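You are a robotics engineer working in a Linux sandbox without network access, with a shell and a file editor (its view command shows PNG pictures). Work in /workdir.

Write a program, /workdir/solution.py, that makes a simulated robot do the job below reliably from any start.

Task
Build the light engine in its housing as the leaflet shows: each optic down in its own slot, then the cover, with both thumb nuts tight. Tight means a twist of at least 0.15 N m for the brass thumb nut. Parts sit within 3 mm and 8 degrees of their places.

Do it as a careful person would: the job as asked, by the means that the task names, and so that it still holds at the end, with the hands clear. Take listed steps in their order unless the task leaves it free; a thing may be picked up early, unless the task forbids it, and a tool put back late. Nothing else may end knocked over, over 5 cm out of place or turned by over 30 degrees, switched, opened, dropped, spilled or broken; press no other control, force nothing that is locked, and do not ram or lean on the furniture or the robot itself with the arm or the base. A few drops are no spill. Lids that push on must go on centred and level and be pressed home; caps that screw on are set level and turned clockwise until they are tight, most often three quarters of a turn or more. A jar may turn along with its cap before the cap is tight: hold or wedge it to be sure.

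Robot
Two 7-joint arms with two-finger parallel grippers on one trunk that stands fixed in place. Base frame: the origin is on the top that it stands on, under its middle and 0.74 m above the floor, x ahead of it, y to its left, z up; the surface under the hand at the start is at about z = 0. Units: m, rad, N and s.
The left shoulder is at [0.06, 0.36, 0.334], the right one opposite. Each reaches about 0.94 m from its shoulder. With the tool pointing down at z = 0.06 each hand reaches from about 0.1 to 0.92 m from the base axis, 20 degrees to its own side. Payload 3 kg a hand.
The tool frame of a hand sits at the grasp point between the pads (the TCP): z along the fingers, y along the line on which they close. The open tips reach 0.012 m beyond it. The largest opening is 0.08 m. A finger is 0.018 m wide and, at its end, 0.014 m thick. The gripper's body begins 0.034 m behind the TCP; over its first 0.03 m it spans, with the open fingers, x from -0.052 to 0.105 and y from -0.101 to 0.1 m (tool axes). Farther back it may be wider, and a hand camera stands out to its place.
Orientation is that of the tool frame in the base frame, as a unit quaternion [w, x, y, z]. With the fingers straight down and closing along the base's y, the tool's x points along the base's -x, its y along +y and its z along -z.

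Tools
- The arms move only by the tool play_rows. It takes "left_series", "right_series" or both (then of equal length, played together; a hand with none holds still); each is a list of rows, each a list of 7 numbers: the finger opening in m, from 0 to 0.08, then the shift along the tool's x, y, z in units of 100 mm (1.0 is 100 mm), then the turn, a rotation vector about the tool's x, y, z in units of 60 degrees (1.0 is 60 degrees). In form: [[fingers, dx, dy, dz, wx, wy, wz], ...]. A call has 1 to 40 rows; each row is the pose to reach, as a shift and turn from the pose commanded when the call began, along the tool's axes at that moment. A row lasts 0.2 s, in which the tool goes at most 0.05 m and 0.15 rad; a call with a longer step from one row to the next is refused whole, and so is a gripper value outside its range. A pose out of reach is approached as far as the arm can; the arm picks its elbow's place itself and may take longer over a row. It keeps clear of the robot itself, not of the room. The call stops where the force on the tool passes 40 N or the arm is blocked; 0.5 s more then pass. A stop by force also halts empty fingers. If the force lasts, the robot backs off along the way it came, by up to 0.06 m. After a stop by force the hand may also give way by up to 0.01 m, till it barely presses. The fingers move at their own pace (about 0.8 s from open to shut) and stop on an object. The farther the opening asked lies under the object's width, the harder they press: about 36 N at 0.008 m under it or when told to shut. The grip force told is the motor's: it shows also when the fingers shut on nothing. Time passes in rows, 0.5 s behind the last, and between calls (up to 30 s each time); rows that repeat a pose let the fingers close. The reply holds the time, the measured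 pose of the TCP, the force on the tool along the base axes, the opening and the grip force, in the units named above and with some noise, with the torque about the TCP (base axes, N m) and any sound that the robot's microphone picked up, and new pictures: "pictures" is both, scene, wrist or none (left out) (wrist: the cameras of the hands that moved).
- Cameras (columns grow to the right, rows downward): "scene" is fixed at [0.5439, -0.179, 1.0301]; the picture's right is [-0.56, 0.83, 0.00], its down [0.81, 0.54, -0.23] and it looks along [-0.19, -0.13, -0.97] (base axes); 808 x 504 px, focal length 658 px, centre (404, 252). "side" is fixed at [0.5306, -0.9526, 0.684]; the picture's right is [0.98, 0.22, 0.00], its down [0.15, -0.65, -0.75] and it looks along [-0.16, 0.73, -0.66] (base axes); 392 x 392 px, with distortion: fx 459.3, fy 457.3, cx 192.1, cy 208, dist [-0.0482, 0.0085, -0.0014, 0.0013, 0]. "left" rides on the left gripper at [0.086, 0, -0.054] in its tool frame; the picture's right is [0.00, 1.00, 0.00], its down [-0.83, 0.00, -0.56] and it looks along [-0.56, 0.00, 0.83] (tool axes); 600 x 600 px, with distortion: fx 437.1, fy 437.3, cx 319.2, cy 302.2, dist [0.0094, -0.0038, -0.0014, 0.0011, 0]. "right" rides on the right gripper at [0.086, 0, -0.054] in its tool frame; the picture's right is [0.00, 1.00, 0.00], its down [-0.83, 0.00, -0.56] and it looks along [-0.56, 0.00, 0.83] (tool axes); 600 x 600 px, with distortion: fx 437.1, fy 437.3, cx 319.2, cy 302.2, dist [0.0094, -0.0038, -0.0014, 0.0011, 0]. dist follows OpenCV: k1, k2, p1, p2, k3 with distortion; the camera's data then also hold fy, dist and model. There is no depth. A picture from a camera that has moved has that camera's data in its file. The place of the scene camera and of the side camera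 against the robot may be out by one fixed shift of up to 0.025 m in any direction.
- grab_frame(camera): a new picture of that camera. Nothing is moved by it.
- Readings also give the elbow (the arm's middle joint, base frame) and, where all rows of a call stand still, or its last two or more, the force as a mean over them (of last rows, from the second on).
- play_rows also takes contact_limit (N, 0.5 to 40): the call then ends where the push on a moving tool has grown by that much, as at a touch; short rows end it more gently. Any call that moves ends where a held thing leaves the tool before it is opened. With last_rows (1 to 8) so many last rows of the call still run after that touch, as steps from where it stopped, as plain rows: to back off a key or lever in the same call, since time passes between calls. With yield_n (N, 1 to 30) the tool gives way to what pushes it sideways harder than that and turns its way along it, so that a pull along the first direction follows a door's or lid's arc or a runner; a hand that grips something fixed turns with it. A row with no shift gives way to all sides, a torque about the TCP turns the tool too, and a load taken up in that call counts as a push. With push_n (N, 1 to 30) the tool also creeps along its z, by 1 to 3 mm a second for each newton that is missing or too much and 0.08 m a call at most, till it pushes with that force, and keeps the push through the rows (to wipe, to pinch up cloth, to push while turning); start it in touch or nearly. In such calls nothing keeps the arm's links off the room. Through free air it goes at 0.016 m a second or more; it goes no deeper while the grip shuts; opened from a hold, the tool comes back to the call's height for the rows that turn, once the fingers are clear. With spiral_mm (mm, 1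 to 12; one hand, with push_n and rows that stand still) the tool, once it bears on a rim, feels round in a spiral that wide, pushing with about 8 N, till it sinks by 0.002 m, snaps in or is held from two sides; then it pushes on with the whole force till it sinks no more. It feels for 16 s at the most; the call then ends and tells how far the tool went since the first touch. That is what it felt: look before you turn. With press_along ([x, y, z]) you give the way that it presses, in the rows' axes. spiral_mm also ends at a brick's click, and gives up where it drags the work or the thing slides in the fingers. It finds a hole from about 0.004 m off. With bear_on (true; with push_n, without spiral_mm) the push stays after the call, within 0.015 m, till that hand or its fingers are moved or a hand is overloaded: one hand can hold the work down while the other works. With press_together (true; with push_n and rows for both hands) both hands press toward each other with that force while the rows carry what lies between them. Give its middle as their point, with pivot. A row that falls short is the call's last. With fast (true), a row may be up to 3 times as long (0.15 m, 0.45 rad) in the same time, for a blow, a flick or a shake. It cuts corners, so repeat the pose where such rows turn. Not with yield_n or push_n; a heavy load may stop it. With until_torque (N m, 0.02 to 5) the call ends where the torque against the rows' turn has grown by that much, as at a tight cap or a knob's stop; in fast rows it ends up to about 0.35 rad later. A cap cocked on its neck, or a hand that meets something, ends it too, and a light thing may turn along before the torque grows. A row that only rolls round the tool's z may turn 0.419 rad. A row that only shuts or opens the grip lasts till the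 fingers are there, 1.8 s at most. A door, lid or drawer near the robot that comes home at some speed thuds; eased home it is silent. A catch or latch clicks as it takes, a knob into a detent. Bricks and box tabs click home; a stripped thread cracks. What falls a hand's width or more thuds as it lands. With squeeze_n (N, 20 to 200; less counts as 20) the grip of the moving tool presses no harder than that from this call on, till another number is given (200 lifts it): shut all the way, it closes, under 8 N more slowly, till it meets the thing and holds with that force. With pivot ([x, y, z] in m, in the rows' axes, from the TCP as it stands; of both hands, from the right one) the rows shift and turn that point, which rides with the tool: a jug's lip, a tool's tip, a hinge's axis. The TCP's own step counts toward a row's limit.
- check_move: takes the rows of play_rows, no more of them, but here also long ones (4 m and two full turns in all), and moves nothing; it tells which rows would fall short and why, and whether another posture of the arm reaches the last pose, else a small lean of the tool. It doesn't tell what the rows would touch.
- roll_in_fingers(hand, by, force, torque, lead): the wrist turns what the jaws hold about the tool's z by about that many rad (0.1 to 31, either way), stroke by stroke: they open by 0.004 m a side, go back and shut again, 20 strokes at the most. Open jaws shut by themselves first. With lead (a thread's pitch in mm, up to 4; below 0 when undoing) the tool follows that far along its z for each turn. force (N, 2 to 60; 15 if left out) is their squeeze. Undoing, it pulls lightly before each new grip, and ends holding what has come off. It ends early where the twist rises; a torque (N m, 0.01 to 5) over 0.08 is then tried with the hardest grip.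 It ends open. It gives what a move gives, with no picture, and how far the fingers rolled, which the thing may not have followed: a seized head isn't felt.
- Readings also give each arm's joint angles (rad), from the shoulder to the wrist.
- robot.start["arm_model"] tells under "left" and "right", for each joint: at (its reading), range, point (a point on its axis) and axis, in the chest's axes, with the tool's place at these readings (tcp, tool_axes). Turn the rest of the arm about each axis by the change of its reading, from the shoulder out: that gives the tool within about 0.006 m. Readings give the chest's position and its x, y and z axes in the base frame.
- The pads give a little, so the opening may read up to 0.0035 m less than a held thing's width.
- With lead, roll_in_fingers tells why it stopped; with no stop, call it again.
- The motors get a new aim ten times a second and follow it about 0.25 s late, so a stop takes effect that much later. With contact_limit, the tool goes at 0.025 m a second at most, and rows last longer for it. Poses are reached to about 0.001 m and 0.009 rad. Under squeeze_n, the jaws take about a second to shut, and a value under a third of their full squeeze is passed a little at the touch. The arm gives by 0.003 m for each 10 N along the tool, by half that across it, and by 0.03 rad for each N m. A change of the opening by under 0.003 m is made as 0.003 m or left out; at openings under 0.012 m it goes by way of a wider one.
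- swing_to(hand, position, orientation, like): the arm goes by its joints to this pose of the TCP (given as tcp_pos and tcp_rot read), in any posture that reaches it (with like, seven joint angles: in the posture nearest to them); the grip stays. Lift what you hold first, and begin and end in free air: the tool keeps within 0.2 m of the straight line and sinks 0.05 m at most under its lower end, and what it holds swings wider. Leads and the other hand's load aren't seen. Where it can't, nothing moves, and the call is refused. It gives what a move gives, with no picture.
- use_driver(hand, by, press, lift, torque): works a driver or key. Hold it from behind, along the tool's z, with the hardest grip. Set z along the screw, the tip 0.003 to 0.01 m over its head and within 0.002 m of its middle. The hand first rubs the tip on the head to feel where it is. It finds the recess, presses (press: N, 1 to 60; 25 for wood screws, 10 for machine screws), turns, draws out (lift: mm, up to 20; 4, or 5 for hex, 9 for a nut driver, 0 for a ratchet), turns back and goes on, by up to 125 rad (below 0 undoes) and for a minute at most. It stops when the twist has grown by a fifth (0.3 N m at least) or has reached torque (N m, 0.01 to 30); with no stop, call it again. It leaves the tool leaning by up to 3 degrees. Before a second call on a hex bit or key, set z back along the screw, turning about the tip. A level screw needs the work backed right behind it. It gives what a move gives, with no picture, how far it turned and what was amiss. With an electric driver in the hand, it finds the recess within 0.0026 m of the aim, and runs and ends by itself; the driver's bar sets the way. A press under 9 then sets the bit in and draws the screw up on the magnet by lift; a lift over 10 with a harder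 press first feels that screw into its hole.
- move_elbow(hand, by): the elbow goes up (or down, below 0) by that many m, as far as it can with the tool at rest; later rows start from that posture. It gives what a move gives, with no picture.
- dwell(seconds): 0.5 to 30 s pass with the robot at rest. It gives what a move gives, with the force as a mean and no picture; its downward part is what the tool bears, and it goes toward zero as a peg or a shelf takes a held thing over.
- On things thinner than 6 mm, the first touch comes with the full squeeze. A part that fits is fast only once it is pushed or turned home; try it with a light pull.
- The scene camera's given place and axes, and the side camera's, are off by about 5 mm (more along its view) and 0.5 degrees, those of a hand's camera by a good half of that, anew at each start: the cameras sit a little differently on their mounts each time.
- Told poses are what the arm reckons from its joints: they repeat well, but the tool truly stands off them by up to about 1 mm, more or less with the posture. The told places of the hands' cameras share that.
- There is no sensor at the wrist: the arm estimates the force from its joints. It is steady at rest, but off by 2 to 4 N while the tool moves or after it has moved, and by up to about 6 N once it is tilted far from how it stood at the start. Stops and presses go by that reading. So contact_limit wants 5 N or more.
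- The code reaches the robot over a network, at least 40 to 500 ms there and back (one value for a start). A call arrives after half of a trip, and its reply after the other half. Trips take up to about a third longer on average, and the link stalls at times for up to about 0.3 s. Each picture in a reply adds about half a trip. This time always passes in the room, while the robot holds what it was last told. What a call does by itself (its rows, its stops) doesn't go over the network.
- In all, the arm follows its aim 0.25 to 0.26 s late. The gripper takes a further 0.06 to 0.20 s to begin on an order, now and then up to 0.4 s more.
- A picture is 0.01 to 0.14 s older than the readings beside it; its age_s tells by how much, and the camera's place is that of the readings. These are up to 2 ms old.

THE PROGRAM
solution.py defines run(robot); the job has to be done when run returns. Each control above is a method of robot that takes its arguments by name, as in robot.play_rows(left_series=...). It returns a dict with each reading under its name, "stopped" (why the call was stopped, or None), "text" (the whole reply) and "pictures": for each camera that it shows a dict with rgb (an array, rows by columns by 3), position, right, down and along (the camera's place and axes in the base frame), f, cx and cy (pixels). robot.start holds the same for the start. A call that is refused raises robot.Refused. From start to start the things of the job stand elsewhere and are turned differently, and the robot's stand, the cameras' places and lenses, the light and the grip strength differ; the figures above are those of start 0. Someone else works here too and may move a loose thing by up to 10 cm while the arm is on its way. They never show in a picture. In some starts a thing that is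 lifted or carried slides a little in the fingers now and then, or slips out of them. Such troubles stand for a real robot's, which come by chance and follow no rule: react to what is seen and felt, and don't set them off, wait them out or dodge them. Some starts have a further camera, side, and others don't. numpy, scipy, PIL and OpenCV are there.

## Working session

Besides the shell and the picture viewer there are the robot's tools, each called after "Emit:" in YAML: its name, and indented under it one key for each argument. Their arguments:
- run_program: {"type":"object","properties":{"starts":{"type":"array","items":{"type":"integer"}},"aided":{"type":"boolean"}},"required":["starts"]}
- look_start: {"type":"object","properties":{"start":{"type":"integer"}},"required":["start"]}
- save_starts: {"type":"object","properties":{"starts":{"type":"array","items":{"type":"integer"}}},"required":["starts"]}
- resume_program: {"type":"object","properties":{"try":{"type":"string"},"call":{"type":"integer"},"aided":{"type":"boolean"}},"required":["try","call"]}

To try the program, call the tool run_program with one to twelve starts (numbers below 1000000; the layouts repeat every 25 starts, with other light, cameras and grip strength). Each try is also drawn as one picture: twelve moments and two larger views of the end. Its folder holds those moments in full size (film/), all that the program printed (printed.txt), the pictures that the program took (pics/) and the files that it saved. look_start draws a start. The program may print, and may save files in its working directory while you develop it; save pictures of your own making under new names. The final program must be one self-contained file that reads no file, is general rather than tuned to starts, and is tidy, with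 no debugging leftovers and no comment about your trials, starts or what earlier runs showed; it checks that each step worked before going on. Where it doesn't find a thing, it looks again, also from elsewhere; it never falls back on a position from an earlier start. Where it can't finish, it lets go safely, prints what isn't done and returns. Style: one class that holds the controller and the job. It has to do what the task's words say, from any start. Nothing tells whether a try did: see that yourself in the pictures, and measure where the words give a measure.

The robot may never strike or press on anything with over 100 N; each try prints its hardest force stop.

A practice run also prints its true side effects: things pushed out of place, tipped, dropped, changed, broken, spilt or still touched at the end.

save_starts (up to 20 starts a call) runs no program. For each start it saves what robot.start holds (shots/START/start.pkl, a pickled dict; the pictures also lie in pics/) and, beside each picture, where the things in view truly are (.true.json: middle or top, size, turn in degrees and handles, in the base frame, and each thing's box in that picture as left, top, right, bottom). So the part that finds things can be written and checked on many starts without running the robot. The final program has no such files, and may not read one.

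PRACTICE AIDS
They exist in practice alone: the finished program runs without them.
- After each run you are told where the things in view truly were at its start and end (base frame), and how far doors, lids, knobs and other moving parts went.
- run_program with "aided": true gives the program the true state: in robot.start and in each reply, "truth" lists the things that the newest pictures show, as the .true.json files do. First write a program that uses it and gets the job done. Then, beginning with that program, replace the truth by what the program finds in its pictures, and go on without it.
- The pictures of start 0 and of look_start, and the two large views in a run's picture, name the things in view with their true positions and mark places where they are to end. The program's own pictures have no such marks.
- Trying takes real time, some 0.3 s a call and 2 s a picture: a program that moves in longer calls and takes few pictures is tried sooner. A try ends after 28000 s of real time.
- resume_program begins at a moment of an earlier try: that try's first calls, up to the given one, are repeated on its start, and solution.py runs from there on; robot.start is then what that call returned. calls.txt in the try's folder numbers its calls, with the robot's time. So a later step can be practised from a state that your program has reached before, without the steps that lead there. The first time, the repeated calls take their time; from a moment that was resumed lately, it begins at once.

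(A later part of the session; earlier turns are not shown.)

View /workdir/view/m1.png

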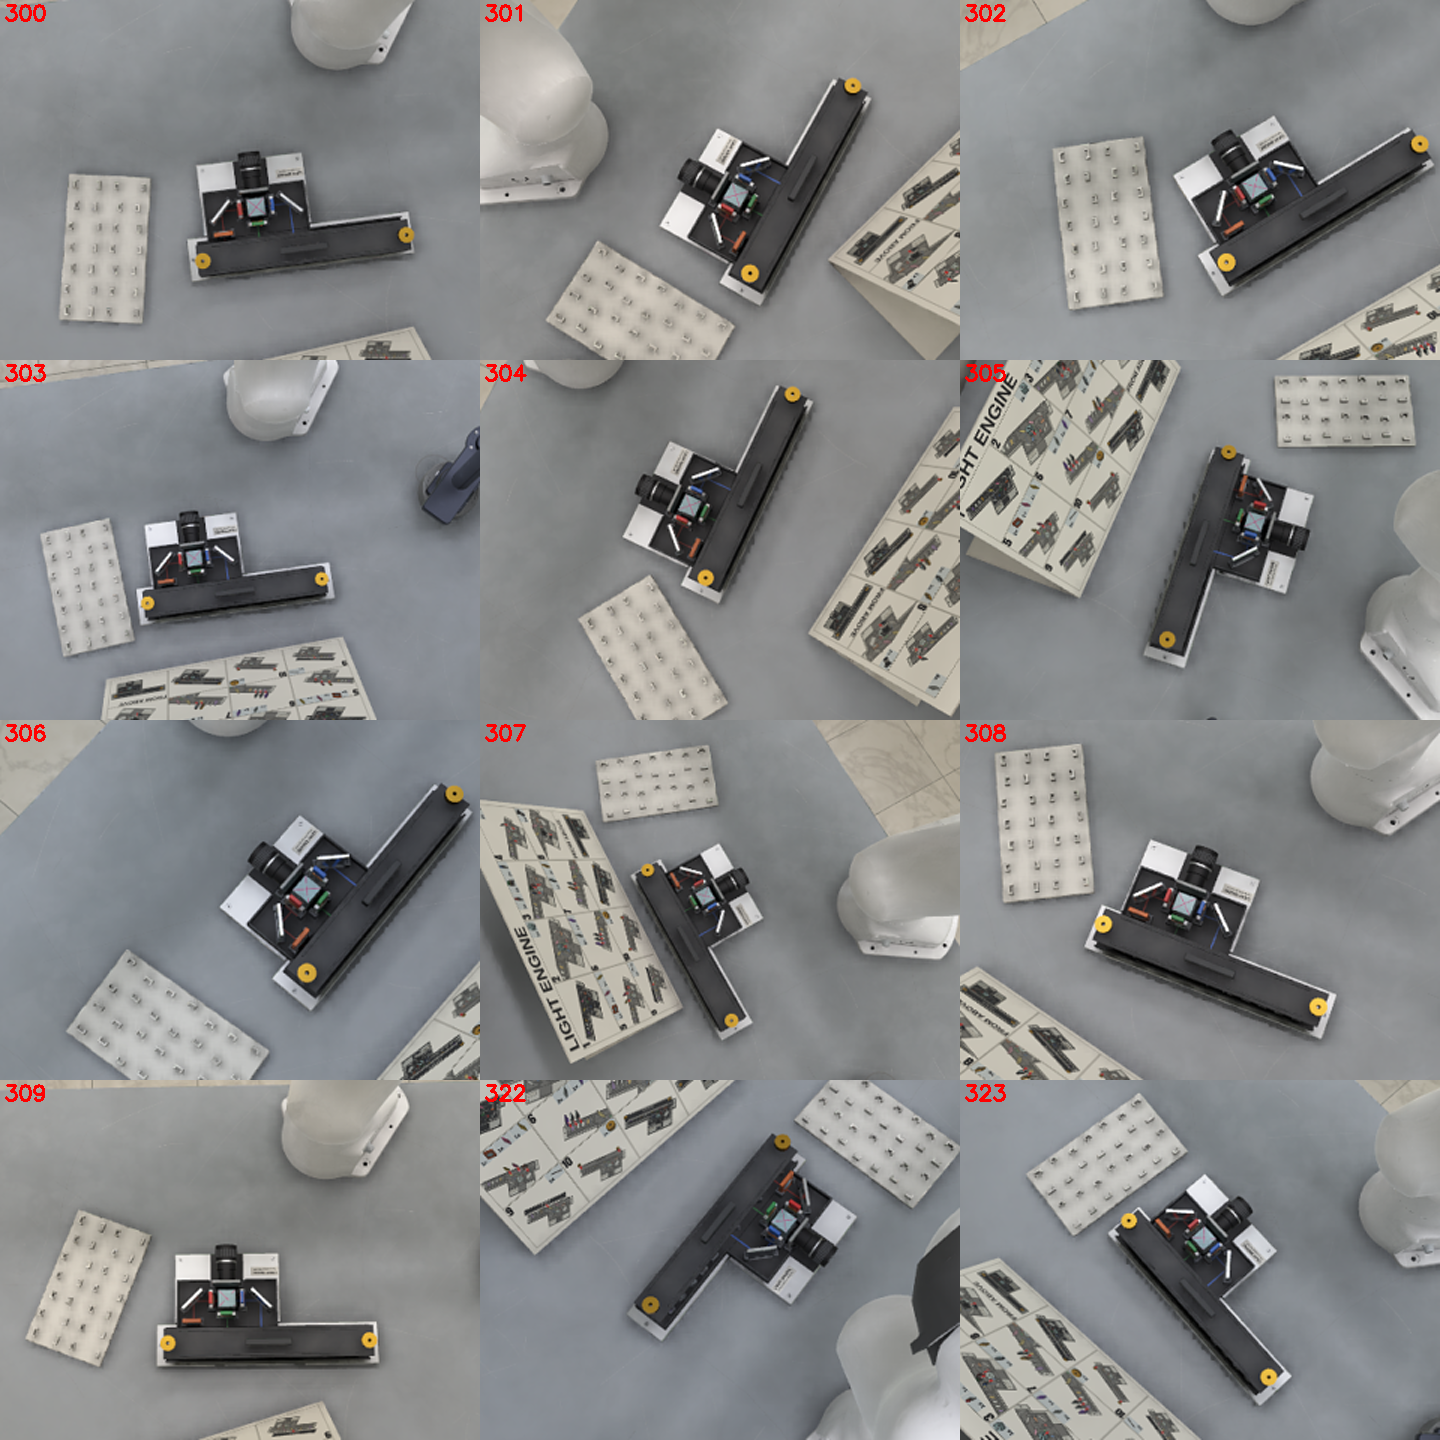

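View /workdir/view/m2.png

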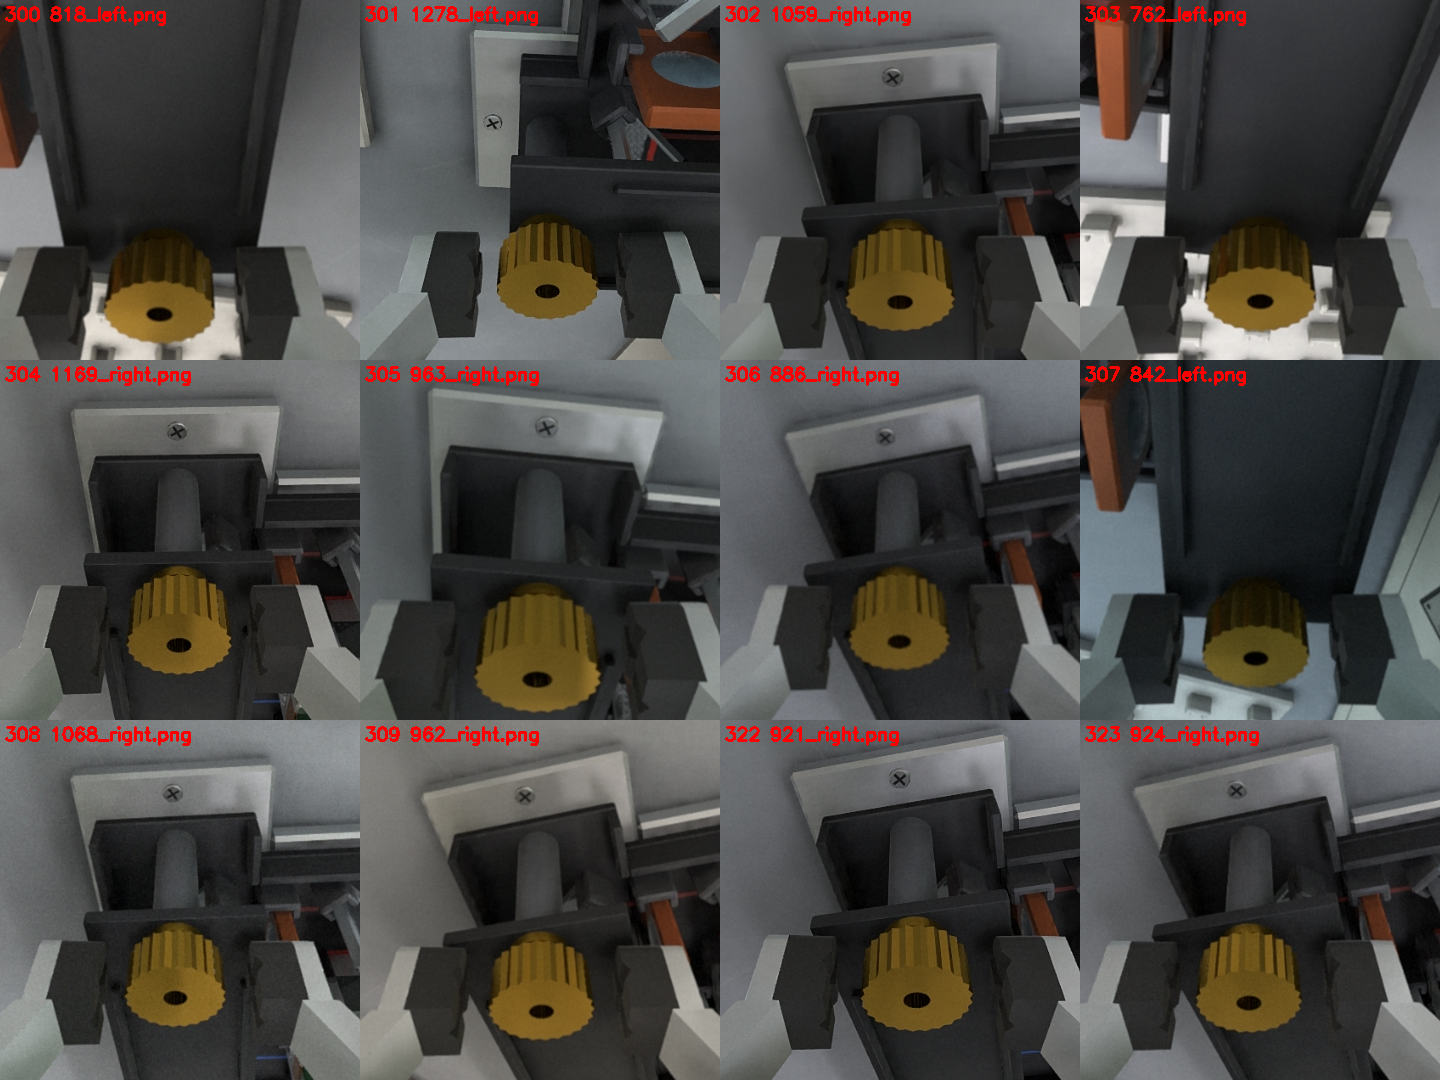

